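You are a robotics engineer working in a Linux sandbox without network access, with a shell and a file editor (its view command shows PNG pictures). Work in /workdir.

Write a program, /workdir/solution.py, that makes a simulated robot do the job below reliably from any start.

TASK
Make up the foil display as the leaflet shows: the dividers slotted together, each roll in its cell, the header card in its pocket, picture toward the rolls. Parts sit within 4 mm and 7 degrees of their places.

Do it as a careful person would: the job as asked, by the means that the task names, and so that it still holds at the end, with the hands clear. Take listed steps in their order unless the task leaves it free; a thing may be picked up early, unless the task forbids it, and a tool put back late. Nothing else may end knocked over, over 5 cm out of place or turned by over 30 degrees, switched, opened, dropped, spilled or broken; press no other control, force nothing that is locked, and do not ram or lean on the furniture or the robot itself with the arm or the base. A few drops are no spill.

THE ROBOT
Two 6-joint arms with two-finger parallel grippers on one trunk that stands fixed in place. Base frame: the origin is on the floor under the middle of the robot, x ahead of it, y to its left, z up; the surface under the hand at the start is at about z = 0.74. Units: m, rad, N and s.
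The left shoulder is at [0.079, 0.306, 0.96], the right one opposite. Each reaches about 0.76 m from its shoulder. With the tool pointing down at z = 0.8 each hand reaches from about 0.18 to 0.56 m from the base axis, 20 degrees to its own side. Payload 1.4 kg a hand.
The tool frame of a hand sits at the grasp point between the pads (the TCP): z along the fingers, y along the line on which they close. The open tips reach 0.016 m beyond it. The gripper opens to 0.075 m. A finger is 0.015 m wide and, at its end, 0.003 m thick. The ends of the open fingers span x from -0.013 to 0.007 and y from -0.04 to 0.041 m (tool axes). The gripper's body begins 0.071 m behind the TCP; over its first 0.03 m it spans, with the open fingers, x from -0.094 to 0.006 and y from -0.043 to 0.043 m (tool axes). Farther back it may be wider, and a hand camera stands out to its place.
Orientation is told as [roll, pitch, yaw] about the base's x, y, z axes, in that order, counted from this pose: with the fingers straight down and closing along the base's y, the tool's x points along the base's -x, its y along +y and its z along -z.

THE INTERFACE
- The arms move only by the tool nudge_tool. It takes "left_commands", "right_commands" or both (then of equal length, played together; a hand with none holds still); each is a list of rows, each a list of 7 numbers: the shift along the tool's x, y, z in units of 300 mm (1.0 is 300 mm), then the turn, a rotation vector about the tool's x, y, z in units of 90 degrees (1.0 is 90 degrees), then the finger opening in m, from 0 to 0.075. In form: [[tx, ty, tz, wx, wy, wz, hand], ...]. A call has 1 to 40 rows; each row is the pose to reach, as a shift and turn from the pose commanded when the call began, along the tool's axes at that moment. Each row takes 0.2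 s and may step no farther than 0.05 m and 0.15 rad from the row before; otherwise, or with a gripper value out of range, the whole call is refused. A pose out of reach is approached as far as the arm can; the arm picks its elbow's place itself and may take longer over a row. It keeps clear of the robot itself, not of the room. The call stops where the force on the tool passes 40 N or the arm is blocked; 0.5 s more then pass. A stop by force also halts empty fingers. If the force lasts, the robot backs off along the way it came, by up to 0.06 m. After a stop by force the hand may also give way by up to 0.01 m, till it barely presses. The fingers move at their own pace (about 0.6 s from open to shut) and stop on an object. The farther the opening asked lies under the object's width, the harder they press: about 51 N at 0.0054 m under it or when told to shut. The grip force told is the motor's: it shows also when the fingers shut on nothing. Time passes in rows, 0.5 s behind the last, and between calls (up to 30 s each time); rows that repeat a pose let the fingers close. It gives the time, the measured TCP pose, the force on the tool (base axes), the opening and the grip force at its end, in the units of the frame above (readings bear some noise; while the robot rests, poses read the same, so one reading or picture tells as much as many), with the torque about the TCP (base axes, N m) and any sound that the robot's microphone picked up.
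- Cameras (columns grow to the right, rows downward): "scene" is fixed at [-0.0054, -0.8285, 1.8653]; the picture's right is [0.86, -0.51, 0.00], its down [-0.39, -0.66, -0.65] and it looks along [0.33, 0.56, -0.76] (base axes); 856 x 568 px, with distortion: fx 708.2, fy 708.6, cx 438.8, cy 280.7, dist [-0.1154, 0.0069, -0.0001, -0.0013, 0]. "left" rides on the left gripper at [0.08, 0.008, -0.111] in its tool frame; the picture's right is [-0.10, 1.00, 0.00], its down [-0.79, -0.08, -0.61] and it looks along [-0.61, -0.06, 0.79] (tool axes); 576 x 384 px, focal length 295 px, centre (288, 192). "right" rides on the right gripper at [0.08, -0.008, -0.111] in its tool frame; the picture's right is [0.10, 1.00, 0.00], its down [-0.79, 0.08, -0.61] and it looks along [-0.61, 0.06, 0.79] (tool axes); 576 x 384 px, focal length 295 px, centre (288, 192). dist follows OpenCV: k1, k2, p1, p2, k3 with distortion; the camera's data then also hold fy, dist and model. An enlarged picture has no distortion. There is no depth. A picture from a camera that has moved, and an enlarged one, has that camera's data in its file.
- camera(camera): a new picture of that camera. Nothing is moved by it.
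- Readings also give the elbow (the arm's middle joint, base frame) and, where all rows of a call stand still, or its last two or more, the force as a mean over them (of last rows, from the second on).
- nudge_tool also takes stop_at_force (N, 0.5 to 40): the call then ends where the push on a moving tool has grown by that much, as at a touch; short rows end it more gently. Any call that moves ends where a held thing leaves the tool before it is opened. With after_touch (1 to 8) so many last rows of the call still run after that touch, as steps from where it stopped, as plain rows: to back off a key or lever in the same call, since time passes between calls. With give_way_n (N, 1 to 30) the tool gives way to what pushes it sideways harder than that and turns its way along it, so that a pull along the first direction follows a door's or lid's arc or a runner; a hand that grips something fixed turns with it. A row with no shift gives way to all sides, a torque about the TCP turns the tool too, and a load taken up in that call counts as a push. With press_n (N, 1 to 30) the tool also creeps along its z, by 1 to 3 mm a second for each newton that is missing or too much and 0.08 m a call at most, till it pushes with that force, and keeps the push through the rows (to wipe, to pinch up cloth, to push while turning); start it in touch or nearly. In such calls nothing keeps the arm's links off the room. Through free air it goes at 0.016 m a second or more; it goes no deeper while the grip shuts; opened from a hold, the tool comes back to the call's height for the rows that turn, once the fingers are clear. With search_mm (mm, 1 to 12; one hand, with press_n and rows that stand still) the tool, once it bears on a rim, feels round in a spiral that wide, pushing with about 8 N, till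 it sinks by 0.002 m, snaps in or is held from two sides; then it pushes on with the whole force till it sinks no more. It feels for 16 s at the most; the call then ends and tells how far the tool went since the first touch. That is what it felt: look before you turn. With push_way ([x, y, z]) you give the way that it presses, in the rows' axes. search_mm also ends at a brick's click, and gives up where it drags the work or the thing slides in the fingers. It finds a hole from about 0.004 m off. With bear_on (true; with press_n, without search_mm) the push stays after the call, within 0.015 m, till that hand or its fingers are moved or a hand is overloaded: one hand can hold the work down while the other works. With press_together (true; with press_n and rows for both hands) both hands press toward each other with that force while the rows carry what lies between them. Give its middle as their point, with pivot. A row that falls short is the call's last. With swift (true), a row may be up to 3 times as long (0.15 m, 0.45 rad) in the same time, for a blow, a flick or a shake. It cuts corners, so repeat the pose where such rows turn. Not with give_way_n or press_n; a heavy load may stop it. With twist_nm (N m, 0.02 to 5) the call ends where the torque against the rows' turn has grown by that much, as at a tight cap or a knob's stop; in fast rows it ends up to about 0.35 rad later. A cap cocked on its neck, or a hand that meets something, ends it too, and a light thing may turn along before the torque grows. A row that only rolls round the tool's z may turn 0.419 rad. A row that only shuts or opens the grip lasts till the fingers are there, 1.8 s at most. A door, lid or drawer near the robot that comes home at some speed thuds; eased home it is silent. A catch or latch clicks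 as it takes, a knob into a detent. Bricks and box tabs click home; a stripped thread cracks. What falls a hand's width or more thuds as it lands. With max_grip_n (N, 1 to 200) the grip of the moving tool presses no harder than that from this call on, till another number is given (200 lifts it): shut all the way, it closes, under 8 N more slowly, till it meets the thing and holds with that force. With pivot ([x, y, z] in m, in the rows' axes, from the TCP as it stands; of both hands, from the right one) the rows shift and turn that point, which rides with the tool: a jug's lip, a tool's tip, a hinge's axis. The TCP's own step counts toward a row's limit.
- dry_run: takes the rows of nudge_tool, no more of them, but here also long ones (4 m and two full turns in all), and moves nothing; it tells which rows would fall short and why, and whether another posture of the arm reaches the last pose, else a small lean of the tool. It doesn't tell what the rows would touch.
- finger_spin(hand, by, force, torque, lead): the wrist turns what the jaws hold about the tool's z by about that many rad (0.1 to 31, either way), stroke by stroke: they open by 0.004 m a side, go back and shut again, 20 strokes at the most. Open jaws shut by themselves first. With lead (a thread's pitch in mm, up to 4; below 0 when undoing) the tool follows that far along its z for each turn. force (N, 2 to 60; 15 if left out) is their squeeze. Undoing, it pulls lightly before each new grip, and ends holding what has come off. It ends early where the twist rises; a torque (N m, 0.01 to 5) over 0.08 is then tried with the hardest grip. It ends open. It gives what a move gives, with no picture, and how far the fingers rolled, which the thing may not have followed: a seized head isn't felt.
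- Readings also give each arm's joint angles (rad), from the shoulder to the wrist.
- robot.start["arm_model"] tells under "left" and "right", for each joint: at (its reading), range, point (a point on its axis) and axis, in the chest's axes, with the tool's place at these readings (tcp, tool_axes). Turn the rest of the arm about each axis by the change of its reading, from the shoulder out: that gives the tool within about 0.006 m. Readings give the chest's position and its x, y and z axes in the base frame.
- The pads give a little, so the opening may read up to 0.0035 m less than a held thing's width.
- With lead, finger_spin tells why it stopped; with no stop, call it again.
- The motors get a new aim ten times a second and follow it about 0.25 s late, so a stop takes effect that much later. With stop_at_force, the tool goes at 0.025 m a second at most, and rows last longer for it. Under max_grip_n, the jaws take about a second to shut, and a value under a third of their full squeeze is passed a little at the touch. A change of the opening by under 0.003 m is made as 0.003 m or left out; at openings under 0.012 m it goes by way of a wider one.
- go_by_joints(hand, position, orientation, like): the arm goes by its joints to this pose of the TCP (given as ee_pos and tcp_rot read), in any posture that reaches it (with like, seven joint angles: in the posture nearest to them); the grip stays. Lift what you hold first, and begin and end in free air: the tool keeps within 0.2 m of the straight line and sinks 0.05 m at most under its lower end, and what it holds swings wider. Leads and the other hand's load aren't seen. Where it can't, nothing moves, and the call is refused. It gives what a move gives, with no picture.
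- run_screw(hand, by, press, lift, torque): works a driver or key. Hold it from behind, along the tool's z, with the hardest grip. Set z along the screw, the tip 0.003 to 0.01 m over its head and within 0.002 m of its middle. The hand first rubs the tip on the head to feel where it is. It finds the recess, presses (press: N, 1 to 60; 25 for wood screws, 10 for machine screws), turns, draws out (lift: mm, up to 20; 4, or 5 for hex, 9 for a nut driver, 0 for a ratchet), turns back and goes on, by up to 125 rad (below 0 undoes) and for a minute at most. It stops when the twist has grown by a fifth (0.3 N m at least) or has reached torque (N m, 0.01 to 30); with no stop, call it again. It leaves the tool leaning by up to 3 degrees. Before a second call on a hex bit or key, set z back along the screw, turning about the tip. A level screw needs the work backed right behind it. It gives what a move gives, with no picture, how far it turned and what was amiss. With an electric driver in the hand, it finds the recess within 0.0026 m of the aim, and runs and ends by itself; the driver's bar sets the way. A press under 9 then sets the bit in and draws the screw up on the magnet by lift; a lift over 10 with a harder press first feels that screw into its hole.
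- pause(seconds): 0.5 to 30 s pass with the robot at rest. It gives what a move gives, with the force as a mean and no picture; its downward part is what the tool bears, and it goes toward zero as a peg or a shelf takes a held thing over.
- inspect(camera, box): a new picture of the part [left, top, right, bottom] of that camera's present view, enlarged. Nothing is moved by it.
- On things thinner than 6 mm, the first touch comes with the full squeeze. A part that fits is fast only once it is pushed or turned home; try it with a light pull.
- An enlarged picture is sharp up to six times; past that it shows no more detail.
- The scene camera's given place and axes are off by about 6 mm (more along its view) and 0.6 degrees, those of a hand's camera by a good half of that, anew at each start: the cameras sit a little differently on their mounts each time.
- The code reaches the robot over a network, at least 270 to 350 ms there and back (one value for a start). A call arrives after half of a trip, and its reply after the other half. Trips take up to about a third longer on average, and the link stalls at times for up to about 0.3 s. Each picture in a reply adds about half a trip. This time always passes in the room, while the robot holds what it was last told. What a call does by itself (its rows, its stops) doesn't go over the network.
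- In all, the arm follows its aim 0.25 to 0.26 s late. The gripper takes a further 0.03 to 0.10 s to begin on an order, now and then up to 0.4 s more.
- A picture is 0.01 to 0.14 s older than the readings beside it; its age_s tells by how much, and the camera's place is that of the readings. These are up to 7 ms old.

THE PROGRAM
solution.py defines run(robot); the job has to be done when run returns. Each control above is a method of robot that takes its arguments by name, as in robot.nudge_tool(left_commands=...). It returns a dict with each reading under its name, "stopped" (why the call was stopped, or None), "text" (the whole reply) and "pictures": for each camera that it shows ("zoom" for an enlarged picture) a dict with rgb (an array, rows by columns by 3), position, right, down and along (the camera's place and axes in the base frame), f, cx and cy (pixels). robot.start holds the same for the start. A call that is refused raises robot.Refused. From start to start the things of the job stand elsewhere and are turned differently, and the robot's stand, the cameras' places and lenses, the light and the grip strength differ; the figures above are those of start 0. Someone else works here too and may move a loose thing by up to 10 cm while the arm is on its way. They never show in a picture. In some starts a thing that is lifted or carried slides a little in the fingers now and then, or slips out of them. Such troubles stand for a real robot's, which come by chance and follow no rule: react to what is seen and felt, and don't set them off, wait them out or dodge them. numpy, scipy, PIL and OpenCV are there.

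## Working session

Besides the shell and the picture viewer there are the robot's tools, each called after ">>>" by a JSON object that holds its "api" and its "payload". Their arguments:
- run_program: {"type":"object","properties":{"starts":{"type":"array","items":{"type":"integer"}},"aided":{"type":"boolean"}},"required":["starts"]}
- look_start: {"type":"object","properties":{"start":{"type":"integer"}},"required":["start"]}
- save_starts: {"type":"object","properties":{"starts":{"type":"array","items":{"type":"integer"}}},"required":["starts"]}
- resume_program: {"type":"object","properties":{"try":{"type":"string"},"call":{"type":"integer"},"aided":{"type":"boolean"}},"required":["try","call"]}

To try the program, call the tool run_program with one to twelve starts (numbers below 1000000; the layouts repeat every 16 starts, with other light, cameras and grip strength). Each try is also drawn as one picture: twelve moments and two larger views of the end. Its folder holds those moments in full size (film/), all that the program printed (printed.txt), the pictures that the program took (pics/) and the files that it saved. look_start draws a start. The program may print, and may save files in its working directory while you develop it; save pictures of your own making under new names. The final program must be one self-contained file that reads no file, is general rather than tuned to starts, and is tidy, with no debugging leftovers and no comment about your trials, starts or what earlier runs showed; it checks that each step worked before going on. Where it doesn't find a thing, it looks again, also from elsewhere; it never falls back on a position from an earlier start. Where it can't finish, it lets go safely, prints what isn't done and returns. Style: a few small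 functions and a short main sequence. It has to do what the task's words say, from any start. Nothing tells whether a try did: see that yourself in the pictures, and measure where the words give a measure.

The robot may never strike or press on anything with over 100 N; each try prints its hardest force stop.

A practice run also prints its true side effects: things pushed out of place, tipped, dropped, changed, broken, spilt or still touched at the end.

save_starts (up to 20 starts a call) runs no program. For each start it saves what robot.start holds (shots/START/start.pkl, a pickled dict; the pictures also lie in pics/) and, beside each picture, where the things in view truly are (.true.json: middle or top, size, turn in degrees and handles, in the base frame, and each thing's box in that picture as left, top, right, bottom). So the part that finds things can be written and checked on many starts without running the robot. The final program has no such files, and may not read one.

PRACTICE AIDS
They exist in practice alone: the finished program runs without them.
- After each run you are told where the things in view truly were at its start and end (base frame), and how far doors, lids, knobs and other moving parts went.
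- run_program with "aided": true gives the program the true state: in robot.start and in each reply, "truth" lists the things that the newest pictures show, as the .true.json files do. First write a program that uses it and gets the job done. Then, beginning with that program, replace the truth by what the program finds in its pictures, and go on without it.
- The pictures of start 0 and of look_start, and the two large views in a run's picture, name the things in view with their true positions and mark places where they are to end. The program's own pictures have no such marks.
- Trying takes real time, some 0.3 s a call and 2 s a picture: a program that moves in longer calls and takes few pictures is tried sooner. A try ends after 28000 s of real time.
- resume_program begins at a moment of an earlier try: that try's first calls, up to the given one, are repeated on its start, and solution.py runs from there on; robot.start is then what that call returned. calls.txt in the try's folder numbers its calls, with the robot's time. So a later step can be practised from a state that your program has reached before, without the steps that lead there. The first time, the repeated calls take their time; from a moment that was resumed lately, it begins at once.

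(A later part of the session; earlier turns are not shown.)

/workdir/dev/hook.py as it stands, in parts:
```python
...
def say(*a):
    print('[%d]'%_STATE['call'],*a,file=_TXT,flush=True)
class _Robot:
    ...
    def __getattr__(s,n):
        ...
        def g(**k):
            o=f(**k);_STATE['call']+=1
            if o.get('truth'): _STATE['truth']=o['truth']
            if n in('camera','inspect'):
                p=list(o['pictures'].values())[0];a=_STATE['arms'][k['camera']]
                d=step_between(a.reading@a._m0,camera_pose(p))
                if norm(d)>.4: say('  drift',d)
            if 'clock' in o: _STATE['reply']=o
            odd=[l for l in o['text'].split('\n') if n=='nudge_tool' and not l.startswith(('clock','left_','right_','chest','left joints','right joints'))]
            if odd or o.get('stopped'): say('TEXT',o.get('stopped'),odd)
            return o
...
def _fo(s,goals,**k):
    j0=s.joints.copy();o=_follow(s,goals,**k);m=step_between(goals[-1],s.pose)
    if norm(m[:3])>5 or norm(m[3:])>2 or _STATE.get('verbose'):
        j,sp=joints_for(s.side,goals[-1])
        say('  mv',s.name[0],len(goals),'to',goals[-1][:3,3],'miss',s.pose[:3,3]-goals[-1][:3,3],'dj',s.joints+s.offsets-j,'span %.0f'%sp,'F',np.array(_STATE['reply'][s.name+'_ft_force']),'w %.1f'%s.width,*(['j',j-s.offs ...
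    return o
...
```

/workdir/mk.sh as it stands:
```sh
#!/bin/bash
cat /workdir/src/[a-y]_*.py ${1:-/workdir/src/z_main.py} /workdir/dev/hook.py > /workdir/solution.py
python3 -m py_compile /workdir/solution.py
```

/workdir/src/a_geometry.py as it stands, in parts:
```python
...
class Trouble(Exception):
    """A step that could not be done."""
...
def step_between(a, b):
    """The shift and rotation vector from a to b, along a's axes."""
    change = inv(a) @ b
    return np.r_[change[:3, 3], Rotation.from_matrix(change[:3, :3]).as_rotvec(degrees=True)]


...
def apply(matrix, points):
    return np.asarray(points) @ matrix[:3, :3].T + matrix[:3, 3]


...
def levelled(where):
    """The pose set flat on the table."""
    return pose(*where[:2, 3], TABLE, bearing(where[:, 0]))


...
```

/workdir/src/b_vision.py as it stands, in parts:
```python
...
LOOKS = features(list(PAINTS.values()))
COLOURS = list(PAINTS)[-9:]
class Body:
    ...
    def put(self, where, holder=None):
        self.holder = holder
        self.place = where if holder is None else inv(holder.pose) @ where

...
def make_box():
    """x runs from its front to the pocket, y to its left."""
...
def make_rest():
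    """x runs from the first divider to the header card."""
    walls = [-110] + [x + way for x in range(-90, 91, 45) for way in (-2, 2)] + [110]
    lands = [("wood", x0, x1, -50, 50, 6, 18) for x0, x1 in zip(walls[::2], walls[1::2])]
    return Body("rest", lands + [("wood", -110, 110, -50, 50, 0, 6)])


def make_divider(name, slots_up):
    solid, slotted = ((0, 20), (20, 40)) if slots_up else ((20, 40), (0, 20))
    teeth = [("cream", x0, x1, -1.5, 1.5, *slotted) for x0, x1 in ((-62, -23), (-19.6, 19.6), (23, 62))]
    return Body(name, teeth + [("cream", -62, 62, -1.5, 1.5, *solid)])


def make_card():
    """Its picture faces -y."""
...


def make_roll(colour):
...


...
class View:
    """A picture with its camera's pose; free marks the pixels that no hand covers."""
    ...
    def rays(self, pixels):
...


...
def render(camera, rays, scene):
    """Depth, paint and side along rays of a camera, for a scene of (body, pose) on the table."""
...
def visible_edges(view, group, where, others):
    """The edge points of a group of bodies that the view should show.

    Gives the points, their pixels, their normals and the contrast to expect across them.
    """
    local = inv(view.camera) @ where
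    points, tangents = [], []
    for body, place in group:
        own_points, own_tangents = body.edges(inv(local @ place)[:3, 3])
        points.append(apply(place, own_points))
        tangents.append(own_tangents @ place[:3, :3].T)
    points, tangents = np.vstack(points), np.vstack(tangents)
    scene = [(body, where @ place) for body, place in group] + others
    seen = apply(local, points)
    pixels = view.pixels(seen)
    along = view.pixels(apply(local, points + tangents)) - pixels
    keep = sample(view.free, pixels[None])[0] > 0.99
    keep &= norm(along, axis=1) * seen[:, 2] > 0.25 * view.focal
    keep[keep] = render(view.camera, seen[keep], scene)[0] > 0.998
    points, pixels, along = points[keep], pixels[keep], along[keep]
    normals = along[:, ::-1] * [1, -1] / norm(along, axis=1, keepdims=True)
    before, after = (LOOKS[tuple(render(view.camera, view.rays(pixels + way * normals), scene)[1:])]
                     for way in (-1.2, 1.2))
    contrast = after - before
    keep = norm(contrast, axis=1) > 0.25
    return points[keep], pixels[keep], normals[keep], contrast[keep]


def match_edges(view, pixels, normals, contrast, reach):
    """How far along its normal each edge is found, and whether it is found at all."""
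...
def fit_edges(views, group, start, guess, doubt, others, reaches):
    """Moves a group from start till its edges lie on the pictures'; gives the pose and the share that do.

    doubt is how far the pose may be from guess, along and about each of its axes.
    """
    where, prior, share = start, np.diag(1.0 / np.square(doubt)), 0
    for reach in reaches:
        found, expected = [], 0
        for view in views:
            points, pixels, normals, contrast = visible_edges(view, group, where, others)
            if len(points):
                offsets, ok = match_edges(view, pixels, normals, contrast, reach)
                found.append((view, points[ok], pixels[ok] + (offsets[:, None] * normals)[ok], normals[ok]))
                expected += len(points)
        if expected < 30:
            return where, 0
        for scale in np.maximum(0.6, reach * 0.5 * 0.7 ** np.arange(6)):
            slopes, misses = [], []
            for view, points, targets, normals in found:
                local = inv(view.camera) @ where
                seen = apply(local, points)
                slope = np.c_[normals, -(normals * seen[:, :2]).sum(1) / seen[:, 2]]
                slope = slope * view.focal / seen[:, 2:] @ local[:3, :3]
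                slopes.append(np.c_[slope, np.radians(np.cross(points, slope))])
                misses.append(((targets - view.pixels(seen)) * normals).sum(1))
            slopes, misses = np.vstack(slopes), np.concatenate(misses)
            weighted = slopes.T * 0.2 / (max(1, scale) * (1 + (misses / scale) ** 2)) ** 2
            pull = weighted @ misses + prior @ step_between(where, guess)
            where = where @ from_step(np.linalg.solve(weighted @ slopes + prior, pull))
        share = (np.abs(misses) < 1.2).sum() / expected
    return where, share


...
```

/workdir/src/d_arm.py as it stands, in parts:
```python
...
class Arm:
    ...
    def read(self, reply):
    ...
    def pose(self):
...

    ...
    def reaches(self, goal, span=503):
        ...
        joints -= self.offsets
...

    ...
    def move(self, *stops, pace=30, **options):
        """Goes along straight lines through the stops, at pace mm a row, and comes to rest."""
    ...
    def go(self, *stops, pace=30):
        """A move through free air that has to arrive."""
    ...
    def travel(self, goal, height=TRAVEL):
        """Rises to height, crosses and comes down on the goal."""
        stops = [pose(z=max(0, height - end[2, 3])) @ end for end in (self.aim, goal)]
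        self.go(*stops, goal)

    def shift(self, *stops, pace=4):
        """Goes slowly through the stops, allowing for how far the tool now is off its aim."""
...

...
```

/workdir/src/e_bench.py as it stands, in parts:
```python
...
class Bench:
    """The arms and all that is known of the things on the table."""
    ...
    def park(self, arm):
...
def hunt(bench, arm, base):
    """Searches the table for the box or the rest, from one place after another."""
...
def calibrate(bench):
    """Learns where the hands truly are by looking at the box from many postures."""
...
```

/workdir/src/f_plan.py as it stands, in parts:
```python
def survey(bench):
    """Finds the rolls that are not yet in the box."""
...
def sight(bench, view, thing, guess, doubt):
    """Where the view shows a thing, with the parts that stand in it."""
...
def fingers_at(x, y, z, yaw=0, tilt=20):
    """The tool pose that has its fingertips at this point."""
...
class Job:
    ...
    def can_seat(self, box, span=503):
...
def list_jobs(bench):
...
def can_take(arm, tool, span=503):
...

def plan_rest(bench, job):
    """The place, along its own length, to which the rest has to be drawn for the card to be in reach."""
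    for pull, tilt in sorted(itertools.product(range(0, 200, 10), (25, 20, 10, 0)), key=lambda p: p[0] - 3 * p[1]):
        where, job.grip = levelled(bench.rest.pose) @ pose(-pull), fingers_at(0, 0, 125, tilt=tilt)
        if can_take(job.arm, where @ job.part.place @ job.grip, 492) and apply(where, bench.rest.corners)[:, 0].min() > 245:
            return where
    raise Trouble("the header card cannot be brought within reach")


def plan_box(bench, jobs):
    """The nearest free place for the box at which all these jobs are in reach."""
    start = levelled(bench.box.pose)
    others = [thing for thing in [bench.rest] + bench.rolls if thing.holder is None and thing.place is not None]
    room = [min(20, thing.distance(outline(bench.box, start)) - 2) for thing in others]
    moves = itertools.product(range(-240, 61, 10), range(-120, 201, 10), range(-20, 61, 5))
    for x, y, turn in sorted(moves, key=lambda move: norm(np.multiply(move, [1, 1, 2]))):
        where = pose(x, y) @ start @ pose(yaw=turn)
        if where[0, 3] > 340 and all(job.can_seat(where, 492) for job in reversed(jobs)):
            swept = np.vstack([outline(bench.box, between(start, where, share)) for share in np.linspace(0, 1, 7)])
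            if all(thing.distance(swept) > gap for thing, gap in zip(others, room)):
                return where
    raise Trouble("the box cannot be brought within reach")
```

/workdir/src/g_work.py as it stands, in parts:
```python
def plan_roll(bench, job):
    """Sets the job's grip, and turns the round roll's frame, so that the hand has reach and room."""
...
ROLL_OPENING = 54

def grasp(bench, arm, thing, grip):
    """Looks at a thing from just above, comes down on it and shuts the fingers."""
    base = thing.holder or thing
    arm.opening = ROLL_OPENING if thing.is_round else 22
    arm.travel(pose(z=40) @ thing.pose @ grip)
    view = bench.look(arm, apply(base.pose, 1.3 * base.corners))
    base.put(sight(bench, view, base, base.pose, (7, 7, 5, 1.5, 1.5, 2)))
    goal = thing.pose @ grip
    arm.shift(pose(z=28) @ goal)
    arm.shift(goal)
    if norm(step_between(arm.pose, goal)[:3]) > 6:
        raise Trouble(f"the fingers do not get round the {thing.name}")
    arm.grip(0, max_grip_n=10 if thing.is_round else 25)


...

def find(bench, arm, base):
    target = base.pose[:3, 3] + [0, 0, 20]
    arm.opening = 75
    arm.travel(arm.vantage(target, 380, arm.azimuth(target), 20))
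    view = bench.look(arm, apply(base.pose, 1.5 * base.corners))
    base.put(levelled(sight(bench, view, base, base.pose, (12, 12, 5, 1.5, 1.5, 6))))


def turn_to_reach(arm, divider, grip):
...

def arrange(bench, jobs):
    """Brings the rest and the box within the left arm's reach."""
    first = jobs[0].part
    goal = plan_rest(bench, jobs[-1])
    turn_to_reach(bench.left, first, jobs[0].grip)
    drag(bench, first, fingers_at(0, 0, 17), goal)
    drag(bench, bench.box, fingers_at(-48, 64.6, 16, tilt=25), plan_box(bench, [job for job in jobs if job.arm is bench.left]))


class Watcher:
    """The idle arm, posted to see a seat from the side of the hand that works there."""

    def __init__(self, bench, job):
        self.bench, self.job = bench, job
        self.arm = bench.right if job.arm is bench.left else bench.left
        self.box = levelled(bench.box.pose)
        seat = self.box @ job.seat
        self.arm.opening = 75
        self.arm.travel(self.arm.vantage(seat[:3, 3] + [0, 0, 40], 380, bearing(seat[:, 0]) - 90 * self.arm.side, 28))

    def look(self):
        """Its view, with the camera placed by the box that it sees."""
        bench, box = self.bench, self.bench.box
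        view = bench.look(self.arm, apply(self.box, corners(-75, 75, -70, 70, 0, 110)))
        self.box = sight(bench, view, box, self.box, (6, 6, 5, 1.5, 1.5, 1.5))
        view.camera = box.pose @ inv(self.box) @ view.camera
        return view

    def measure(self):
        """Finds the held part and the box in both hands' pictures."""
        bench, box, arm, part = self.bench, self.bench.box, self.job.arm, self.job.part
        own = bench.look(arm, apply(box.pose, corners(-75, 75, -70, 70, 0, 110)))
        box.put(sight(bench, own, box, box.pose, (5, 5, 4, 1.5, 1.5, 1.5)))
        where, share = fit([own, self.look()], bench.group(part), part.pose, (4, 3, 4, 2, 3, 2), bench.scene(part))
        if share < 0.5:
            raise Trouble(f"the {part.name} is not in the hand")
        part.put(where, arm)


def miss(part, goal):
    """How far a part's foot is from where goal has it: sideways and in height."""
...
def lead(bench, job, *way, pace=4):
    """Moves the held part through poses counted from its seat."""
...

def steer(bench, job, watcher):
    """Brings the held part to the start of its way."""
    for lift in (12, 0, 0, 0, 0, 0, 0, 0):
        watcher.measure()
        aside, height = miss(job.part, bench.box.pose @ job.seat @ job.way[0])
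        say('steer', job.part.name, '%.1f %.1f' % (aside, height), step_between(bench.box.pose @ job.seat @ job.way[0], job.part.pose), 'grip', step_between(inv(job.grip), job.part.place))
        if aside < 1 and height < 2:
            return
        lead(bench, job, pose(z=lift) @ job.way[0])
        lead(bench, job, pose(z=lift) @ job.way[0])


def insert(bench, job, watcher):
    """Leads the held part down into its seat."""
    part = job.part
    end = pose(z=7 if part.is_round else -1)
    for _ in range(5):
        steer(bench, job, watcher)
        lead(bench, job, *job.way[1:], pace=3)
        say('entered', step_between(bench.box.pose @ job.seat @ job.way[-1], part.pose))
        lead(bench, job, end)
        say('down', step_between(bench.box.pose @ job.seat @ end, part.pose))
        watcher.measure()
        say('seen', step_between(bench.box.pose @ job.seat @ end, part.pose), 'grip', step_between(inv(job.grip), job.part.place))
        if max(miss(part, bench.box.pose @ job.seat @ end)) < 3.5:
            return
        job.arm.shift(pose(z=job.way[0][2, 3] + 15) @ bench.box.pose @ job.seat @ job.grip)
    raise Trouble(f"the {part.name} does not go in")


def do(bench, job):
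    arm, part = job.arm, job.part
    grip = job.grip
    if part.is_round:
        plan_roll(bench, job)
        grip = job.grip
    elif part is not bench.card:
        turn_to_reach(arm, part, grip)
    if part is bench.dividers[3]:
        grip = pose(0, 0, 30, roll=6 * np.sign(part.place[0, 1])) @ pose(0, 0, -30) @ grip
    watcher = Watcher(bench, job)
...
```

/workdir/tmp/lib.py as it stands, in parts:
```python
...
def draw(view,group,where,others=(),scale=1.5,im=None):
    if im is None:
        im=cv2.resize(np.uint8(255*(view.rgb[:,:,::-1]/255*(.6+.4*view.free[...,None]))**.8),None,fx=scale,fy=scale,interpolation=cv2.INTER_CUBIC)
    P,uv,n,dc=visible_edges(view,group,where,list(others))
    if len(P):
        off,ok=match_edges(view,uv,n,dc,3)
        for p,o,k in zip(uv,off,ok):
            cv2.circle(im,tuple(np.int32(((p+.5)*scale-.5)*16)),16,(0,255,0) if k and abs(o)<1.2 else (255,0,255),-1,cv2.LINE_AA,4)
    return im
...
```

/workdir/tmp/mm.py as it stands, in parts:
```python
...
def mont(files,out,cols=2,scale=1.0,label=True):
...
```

View /workdir/runs/015_start3/film.png

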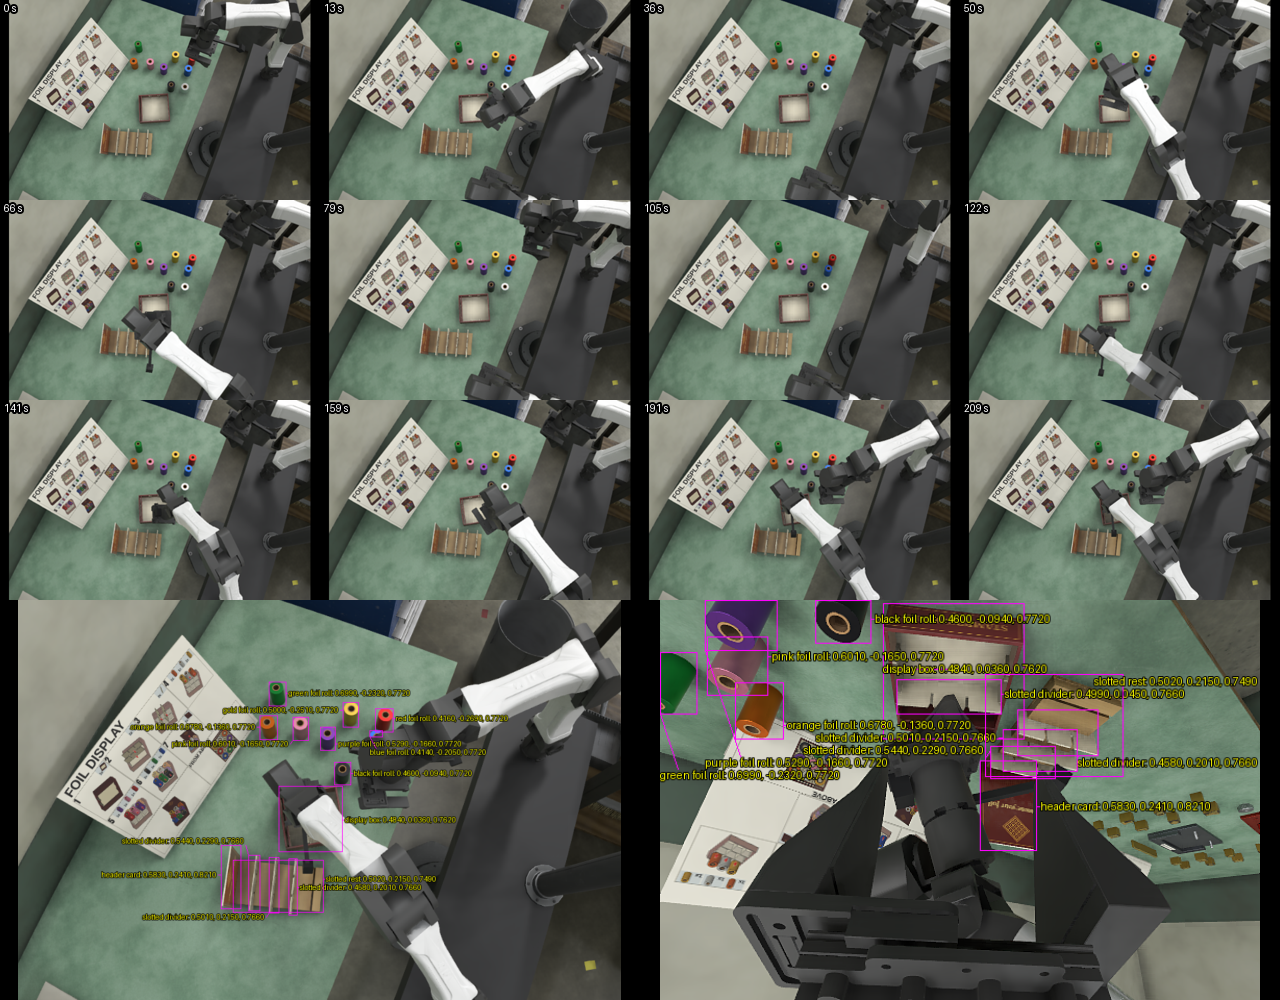

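```bash
cd /workdir/tmp && cat >> lib.py <<'E'
def load(run):
    L=pickle.load(open(f'/workdir/runs/{run}/views.pkl','rb'))
    class V:
        log=L
        def __getitem__(s,i):
            l=L[i];v=View(dict(rgb=cv2.imdecode(l['rgb'],1),f=l['f'],cx=l['cx'],cy=l['cy']),l['camera'],l['hulls']);v.log=l;return v
    return V()
BODY={b.name:b for b in [make_box(),make_rest(),make_card()]+[make_divider(f'divider {i+1}',i<2) for i in range(4)]+[make_roll(c) for c in COLOURS]}
def fitargs(V,i,k=-1):
    f=V.log[i]['fits'][k];vs=[]
    for j,c in f['views']:
        v=V[j];v.camera=c;vs.append(v)
    return vs,[(BODY[n],p) for n,p in f['group']],f['guess'],f['doubt'],[(BODY[n],p) for n,p in f['others']],f['where'],f['q']
def show(V,i,k=-1,scale=1.3):
    vs,g,guess,doubt,o,w,q=fitargs(V,i,k);ims=[]
    for v in vs:
        im=draw(v,g,w,o,scale);cv2.putText(im,'%d %s %.2f'%(i,g[0][0].name,q),(4,16),0,.55,(0,255,255),1);ims.append(im)
    return ims
E
cat > sh.py <<'E'
from lib import *
V=load(sys.argv[1]);ims=[]
for a in sys.argv[4:]:
    i,k=(a.split(':')+['-1'])[:2]
    if k=='r': ims.append(cv2.resize(cv2.imdecode(V.log[int(i)]['rgb'],1)[:,:,::-1],None,fx=float(sys.argv[3]),fy=float(sys.argv[3]),interpolation=cv2.INTER_AREA))
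    else: ims+=show(V,int(i),int(k),float(sys.argv[3]))
print([im.shape[:2] for im in ims])
mont(ims,'a.png',int(sys.argv[2]))
E
python3 sh.py 015_start3 3 0.9 35:0 35:1 37:0 37:1
```

```text
[(346, 518), (346, 518), (346, 518), (346, 518), (346, 518), (346, 518)]
```

View /workdir/tmp/a.png

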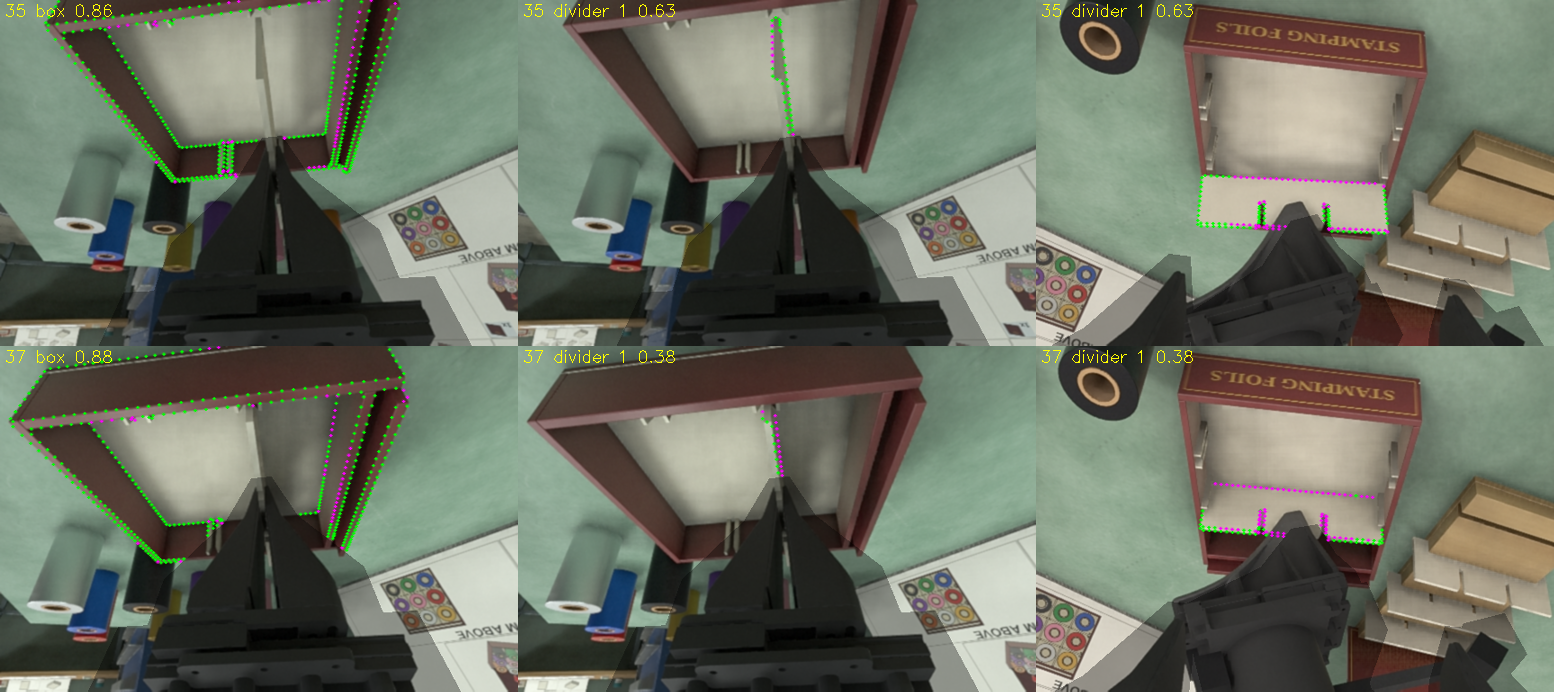

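```bash
cd /workdir && python3 - <<'E'
def sub(f,a,b):
    s=open(f).read();assert s.count(a)==1,(f,a,s.count(a));open(f,'w').write(s.replace(a,b))
f='src/b_vision.py'
sub(f,'''    Gives the points, their pixels, their normals and the contrast to expect across them.
''','''    Gives the points, their pixels, their normals, the contrast to expect across them, and
    which of them part two paints and so are sure to show in any light.
''')
sub(f,'''    before, after = (LOOKS[tuple(render(view.camera, view.rays(pixels + way * normals), scene)[1:])]
                     for way in (-1.2, 1.2))
    contrast = after - before
    keep = norm(contrast, axis=1) > 0.25
    return points[keep], pixels[keep], normals[keep], contrast[keep]
''','''    before, after = (tuple(render(view.camera, view.rays(pixels + way * normals), scene)[1:]) for way in (-1.2, 1.2))
    contrast = LOOKS[after] - LOOKS[before]
    keep = norm(contrast, axis=1) > 0.25
    return points[keep], pixels[keep], normals[keep], contrast[keep], (before[0] != after[0])[keep]
''')
sub(f,'''        found, expected = [], 0
        for view in views:
            points, pixels, normals, contrast = visible_edges(view, group, where, others)
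            if len(points):
                offsets, ok = match_edges(view, pixels, normals, contrast, reach)
                found.append((view, points[ok], pixels[ok] + (offsets[:, None] * normals)[ok], normals[ok]))
                expected += len(points)
        if expected < 30:
''','''        found, counts, expected = [], [], 0
        for view in views:
            points, pixels, normals, contrast, sure = visible_edges(view, group, where, others)
            if len(points):
                offsets, ok = match_edges(view, pixels, normals, contrast, reach)
                found.append((view, points[ok], pixels[ok] + (offsets[:, None] * normals)[ok], normals[ok]))
                worth = np.where(sure, 1, 0.15)
                counts.append(worth[ok])
                expected += worth.sum()
        if expected < 15:
''')
sub(f,"share = (np.abs(misses) < 1.2).sum() / expected","share = (np.abs(misses) < 1.2) @ np.concatenate(counts) / expected")
sub('tmp/lib.py','P,uv,n,dc=visible_edges','P,uv,n,dc,sure=visible_edges')
sub('tmp/lib.py','''        for p,o,k in zip(uv,off,ok):''','''        for p,o,k,u in zip(uv,off,ok,sure):''')
sub('tmp/lib.py','''else (255,0,255)''','''else (255,0,255) if u else (255,150,0)''')
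f='src/f_plan.py'
s=open(f).read()
a=s.index('def plan_rest');b=s.index('def plan_box')
s=s[:a]+'''def plan_rest(bench, job):
    """The place, along its own length, to which the rest has to be drawn for the card to be in reach."""
    for pull, tilt in sorted(itertools.product(range(0, 200, 10), (25, 20, 10, 0)), key=lambda p: p[0] - 3 * p[1]):
        where, job.grip = levelled(bench.rest.pose) @ pose(-pull), fingers_at(0, 0, 125, tilt=tilt)
        if can_take(job.arm, where @ job.part.place @ job.grip, 488) and apply(where, bench.rest.corners)[:, 0].min() > 245:
            return where
    raise Trouble("the header card cannot be brought within reach")


'''+s[b:]
s=s.replace('job.can_seat(where, 492)','job.can_seat(where, 488)')
open(f,'w').write(s)
f='src/g_work.py'
s=open(f).read()
a=s.index('def grasp');b=s.index('def find(')
s=s[:a]+'''def hover(arm, thing, grip):
    arm.opening = ROLL_OPENING if thing.is_round else 22
    arm.travel(pose(z=45) @ thing.pose @ grip)


def grasp(bench, arm, thing, grip):
    """Looks at a thing from just above, comes down on it and shuts the fingers."""
    base = thing.holder or thing
    arm.move(pose(z=-8) @ arm.aim, pace=4)
    view = bench.look(arm, apply(base.pose, 1.3 * base.corners))
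    base.put(sight(bench, view, base, base.pose, (7, 7, 5, 1.5, 1.5, 2)))
    goal = thing.pose @ grip
    arm.shift(pose(z=27) @ goal)
    arm.shift(goal)
    if norm(step_between(arm.pose, goal)[:3]) > 6:
        raise Trouble(f"the fingers do not get round the {thing.name}")
    arm.grip(0, max_grip_n=10 if thing.is_round else 25)


def let_go(arm, opening):
    arm.grip(opening)
    arm.move(pose(z=35) @ arm.aim, pace=8)


def drag(bench, thing, grip, goal):
    """Slides the box or the rest to the goal, holding it by thing."""
    arm, base = bench.left, thing.holder or thing
    hover(arm, thing, grip)
    grasp(bench, arm, thing, grip)
    end = pose(z=1) @ goal @ inv(levelled(base.pose)) @ arm.pose
    for _ in range(2):
        arm.shift(end, pace=10)
    arm.move(arm.pose)
    let_go(arm, 22)
    base.put(goal)
    find(bench, arm, base)


'''+s[b:]
a=s.index('def arrange');b=s.index('class Watcher')
s=s[:a]+'''def arrange(bench, jobs):
    """Brings the rest and the box within the left arm's reach."""
    first, last = jobs[0], jobs[-1]
    jobs = [job for job in jobs if job.arm is bench.left]
    for _ in range(5):
        goal = plan_rest(bench, last)
        if not can_take(bench.left, bench.card.pose @ last.grip, 497):
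            turn_to_reach(bench.left, first.part, first.grip)
            drag(bench, first.part, fingers_at(0, 0, 17), goal)
        elif not all(job.can_seat(bench.box.pose, 497) for job in jobs):
            drag(bench, bench.box, fingers_at(-48, 64.6, 16, tilt=25), plan_box(bench, jobs))
        else:
            return
    raise Trouble("the box and the rest cannot be brought within reach")


'''+s[b:]
a=s.index('def steer')
s=s[:a]+'''def steer(bench, job, watcher):
    """Brings the held part to the start of its way, always from above, so that the joints trail alike."""
    start = job.way[0]
    lead(bench, job, pose(z=15) @ start)
    watcher.measure()
    lead(bench, job, pose(z=7) @ start)
    for _ in range(6):
        lead(bench, job, *([] if _ == 0 else [pose(z=8) @ start]), start)
        watcher.measure()
        aside, height = miss(job.part, bench.box.pose @ job.seat @ start)
        say('steer', job.part.name, '%.1f %.1f' % (aside, height), step_between(bench.box.pose @ job.seat @ start, job.part.pose), 'grip', step_between(inv(job.grip), job.part.place))
        if aside < 1 and height < 2:
            return


def insert(bench, job, watcher):
    """Leads the held part down into its seat."""
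    part = job.part
    end = pose(z=7 if part.is_round else -1)
    for _ in range(5):
        steer(bench, job, watcher)
        lead(bench, job, *job.way[1:], pace=3)
        say('entered', step_between(bench.box.pose @ job.seat @ job.way[-1], part.pose))
        if miss(part, bench.box.pose @ job.seat @ job.way[-1])[1] < 4:
            for _ in range(2):
                lead(bench, job, end)
                say('down', step_between(bench.box.pose @ job.seat @ end, part.pose))
                if miss(part, bench.box.pose @ job.seat @ end)[1] < 3.5:
                    return
        lead(bench, job, pose(z=25) @ job.way[0], pace=6)
    raise Trouble(f"the {part.name} does not go in")


def do(bench, job):
    arm, part = job.arm, job.part
    if part.is_round:
        plan_roll(bench, job)
    elif part is not bench.card:
        turn_to_reach(arm, part, job.grip)
    grip = job.grip
    if part is bench.dividers[3]:
        grip = pose(0, 0, 30, roll=6 * np.sign(part.place[0, 1])) @ pose(0, 0, -30) @ grip
    hover(arm, part, grip)
    watcher = Watcher(bench, job)
    grasp(bench, arm, part, grip)
    part.holder, part.place = arm, inv(job.grip)
    arm.move(pose(z=25) @ arm.aim, pace=6)
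    arm.travel(bench.box.pose @ job.seat @ pose(z=27) @ job.way[0] @ job.grip)
    insert(bench, job, watcher)
    let_go(arm, 43 if part.is_round else 14)
    part.holder, part.place = bench.box, job.seat
    watcher.look()
'''
open(f,'w').write(s)
f='src/d_arm.py'
sub(f,'''        stops = [pose(z=max(0, height - end[2, 3])) @ end for end in (self.aim, goal)]
        self.go(*stops, goal)
''','''        stops = []
        for end in (self.aim, goal):
            lifted = [pose(z=lift) @ end for lift in np.arange(max(0, height - end[2, 3]), 0, -5)]
            stops += [stop for stop in lifted if self.reaches(stop, 508)][:1]
        self.go(*stops, goal)
''')
E
cat > dev/x3.py <<'E'
def run(robot):
    b=Bench(robot);calibrate(b)
    hunt(b,b.left,b.rest);b.park(b.left)
    survey(b);b.park(b.right)
    say('rolls',[None if r.place is None else r.pose[:2,3].round().tolist() for r in b.rolls])
    jobs=list_jobs(b)
    arrange(b,jobs)
    for job in jobs:
        say('JOB',job.part.name);do(b,job)
    b.park(b.left);b.park(b.right)
E
sed -i 's/if norm(d)>.4: say/if norm(d)>2.5: say/; s/if norm(m\[:3\])>5 or norm(m\[3:\])>2 or/if norm(m[:3])>6 or norm(m[3:])>2.5 or/' dev/hook.py
./mk.sh dev/x3.py
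```

```text
(no output)
```

>>> {"api": "run_program", "payload": {"starts": [3,8], "aided": true}}

```text
start 3: the program ran to its end; ended at 455 s after 240 calls; force stops 0; side effects: display silver is still touched; picture: runs/016_start3/film.png
truly, at the start (base frame, m): display box middle [0.493, 0.035, 0.762], turned -63.0 degrees; slotted divider middle [0.455, 0.201, 0.766], turned -70.0 degrees; slotted divider middle [0.498, 0.216, 0.766], turned -70.0 degrees; slotted divider middle [0.54, 0.231, 0.766], turned -70.0 degrees; slotted divider middle [0.583, 0.246, 0.766], turned -70.0 degrees; header card middle [0.623, 0.26, 0.821], turned -70.0 degrees; gold foil roll middle [0.5, -0.251, 0.772], turned -115.0 degrees; silver foil roll middle [0.396, -0.11, 0.772], turned -94.0 degrees; orange foil roll middle [0.678, -0.136, 0.772], turned -95.0 degrees; red foil roll middle [0.416, -0.269, 0.772], turned -76.0 degrees; pink foil roll middle [0.601, -0.165, 0.772], turned -125.0 degrees; purple foil roll middle [0.529, -0.166, 0.772], turned -87.0 degrees; blue foil roll middle [0.414, -0.205, 0.772], turned -98.0 degrees; green foil roll middle [0.699, -0.232, 0.772], turned -110.0 degrees; black foil roll middle [0.46, -0.094, 0.772], turned -81.0 degrees; small letter t block middle [0.42, 0.59, 0.752], turned -98.0 degrees
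truly, at the end (base frame, m): display box middle [0.48, 0.041, 0.762], turned -58.0 degrees; slotted divider middle [0.494, 0.051, 0.764], turned -58.0 degrees; slotted divider middle [0.458, 0.029, 0.764], turned -58.0 degrees; slotted divider middle [0.488, 0.021, 0.764], turned 31.0 degrees; slotted divider middle [0.465, 0.058, 0.764], turned 32.0 degrees; header card middle [0.577, 0.244, 0.821], turned -71.0 degrees; gold foil roll middle [0.491, 0.098, 0.776], turned -43.0 degrees; silver foil roll middle [0.506, 0.055, 0.833], turned -49.0 degrees; orange foil roll middle [0.678, -0.136, 0.772], turned -95.0 degrees; pink foil roll middle [0.601, -0.165, 0.772], turned -125.0 degrees; purple foil roll middle [0.529, -0.166, 0.772], turned -87.0 degrees; blue foil roll middle [0.414, -0.205, 0.772], turned -98.0 degrees; green foil roll middle [0.699, -0.232, 0.772], turned -110.0 degrees; black foil roll middle [0.46, -0.094, 0.772], turned -81.0 degrees; slotted rest middle [0.492, 0.214, 0.749], turned -71.0 degrees; leaflet middle [0.842, 0.042, 0.873], turned -97.0 degrees
Traceback (most recent call last):
  File "solution.py", line 1040, in run
    try: _run(_Robot(robot))
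         ~~~~^^^^^^^^^^^^^^^
  File "solution.py", line 991, in run
    say('JOB',job.part.name);do(b,job)
                             ~~^^^^^^^
  File "solution.py", line 979, in do
    insert(bench, job, watcher)
    ~~~~~~^^^^^^^^^^^^^^^^^^^^^
  File "solution.py", line 951, in insert
    steer(bench, job, watcher)
    ~~~~~^^^^^^^^^^^^^^^^^^^^^
  File "solution.py", line 935, in steer
    watcher.measure()
    ~~~~~~~~~~~~~~~^^
  File "solution.py", line 915, in measure
    raise Trouble(f"the {part.name} is not in the hand")
<run_path>.Trouble: the silver roll is not in the hand

start 8: the program ran to its end; ended at 254 s after 190 calls; force stops 0; side effects: display strip is still touched; picture: runs/016_start8/film.png
truly, at the start (base frame, m): display box middle [0.451, -0.009, 0.762], turned -104.0 degrees; slotted divider middle [0.281, 0.243, 0.766], turned -93.0 degrees; slotted divider middle [0.326, 0.24, 0.766], turned -93.0 degrees; slotted divider middle [0.371, 0.238, 0.766], turned -93.0 degrees; slotted divider middle [0.416, 0.235, 0.766], turned -93.0 degrees; header card middle [0.458, 0.232, 0.821], turned -93.0 degrees; gold foil roll middle [0.461, -0.341, 0.772], turned -80.0 degrees; silver foil roll middle [0.371, -0.135, 0.772], turned -93.0 degrees; orange foil roll middle [0.541, -0.222, 0.772], turned -111.0 degrees; red foil roll middle [0.34, -0.306, 0.772], turned -107.0 degrees; pink foil roll middle [0.548, -0.145, 0.772], turned -95.0 degrees; purple foil roll middle [0.473, -0.278, 0.772], turned -90.0 degrees; blue foil roll middle [0.296, -0.196, 0.772], turned -102.0 degrees; green foil roll middle [0.539, -0.323, 0.772], turned -118.0 degrees; black foil roll middle [0.426, -0.164, 0.772], turned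 -85.0 degrees; slotted rest middle [0.371, 0.238, 0.749], turned -93.0 degrees
truly, at the end (base frame, m): display box middle [0.415, 0.012, 0.762], turned -83.0 degrees; slotted divider middle [0.434, 0.012, 0.825], turned -83.0 degrees; slotted divider middle [0.326, 0.24, 0.766], turned -93.0 degrees; slotted divider middle [0.371, 0.238, 0.766], turned -93.0 degrees; slotted divider middle [0.416, 0.235, 0.766], turned -93.0 degrees; header card middle [0.458, 0.232, 0.821], turned -93.0 degrees; gold foil roll middle [0.461, -0.341, 0.772], turned -80.0 degrees; silver foil roll middle [0.371, -0.135, 0.772], turned -93.0 degrees; orange foil roll middle [0.541, -0.222, 0.772], turned -111.0 degrees; pink foil roll middle [0.548, -0.145, 0.772], turned -95.0 degrees; purple foil roll middle [0.473, -0.278, 0.772], turned -90.0 degrees; blue foil roll middle [0.296, -0.196, 0.772], turned -102.0 degrees; green foil roll middle [0.539, -0.323, 0.772], turned -118.0 degrees; black foil roll middle [0.426, -0.164, 0.772], turned -85.0 degrees; slotted rest middle [0.371, 0.238, 0.749], turned -93.0 degrees; leaflet middle [0.728, -0.068, 0.873], turned -100.0 degrees
Traceback (most recent call last):
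  File "solution.py", line 1040, in run
    try: _run(_Robot(robot))
         ~~~~^^^^^^^^^^^^^^^
  File "solution.py", line 991, in run
    say('JOB',job.part.name);do(b,job)
                             ~~^^^^^^^
  File "solution.py", line 979, in do
    insert(bench, job, watcher)
    ~~~~~~^^^^^^^^^^^^^^^^^^^^^
  File "solution.py", line 961, in insert
    raise Trouble(f"the {part.name} does not go in")
<run_path>.Trouble: the divider 1 does not go in
```

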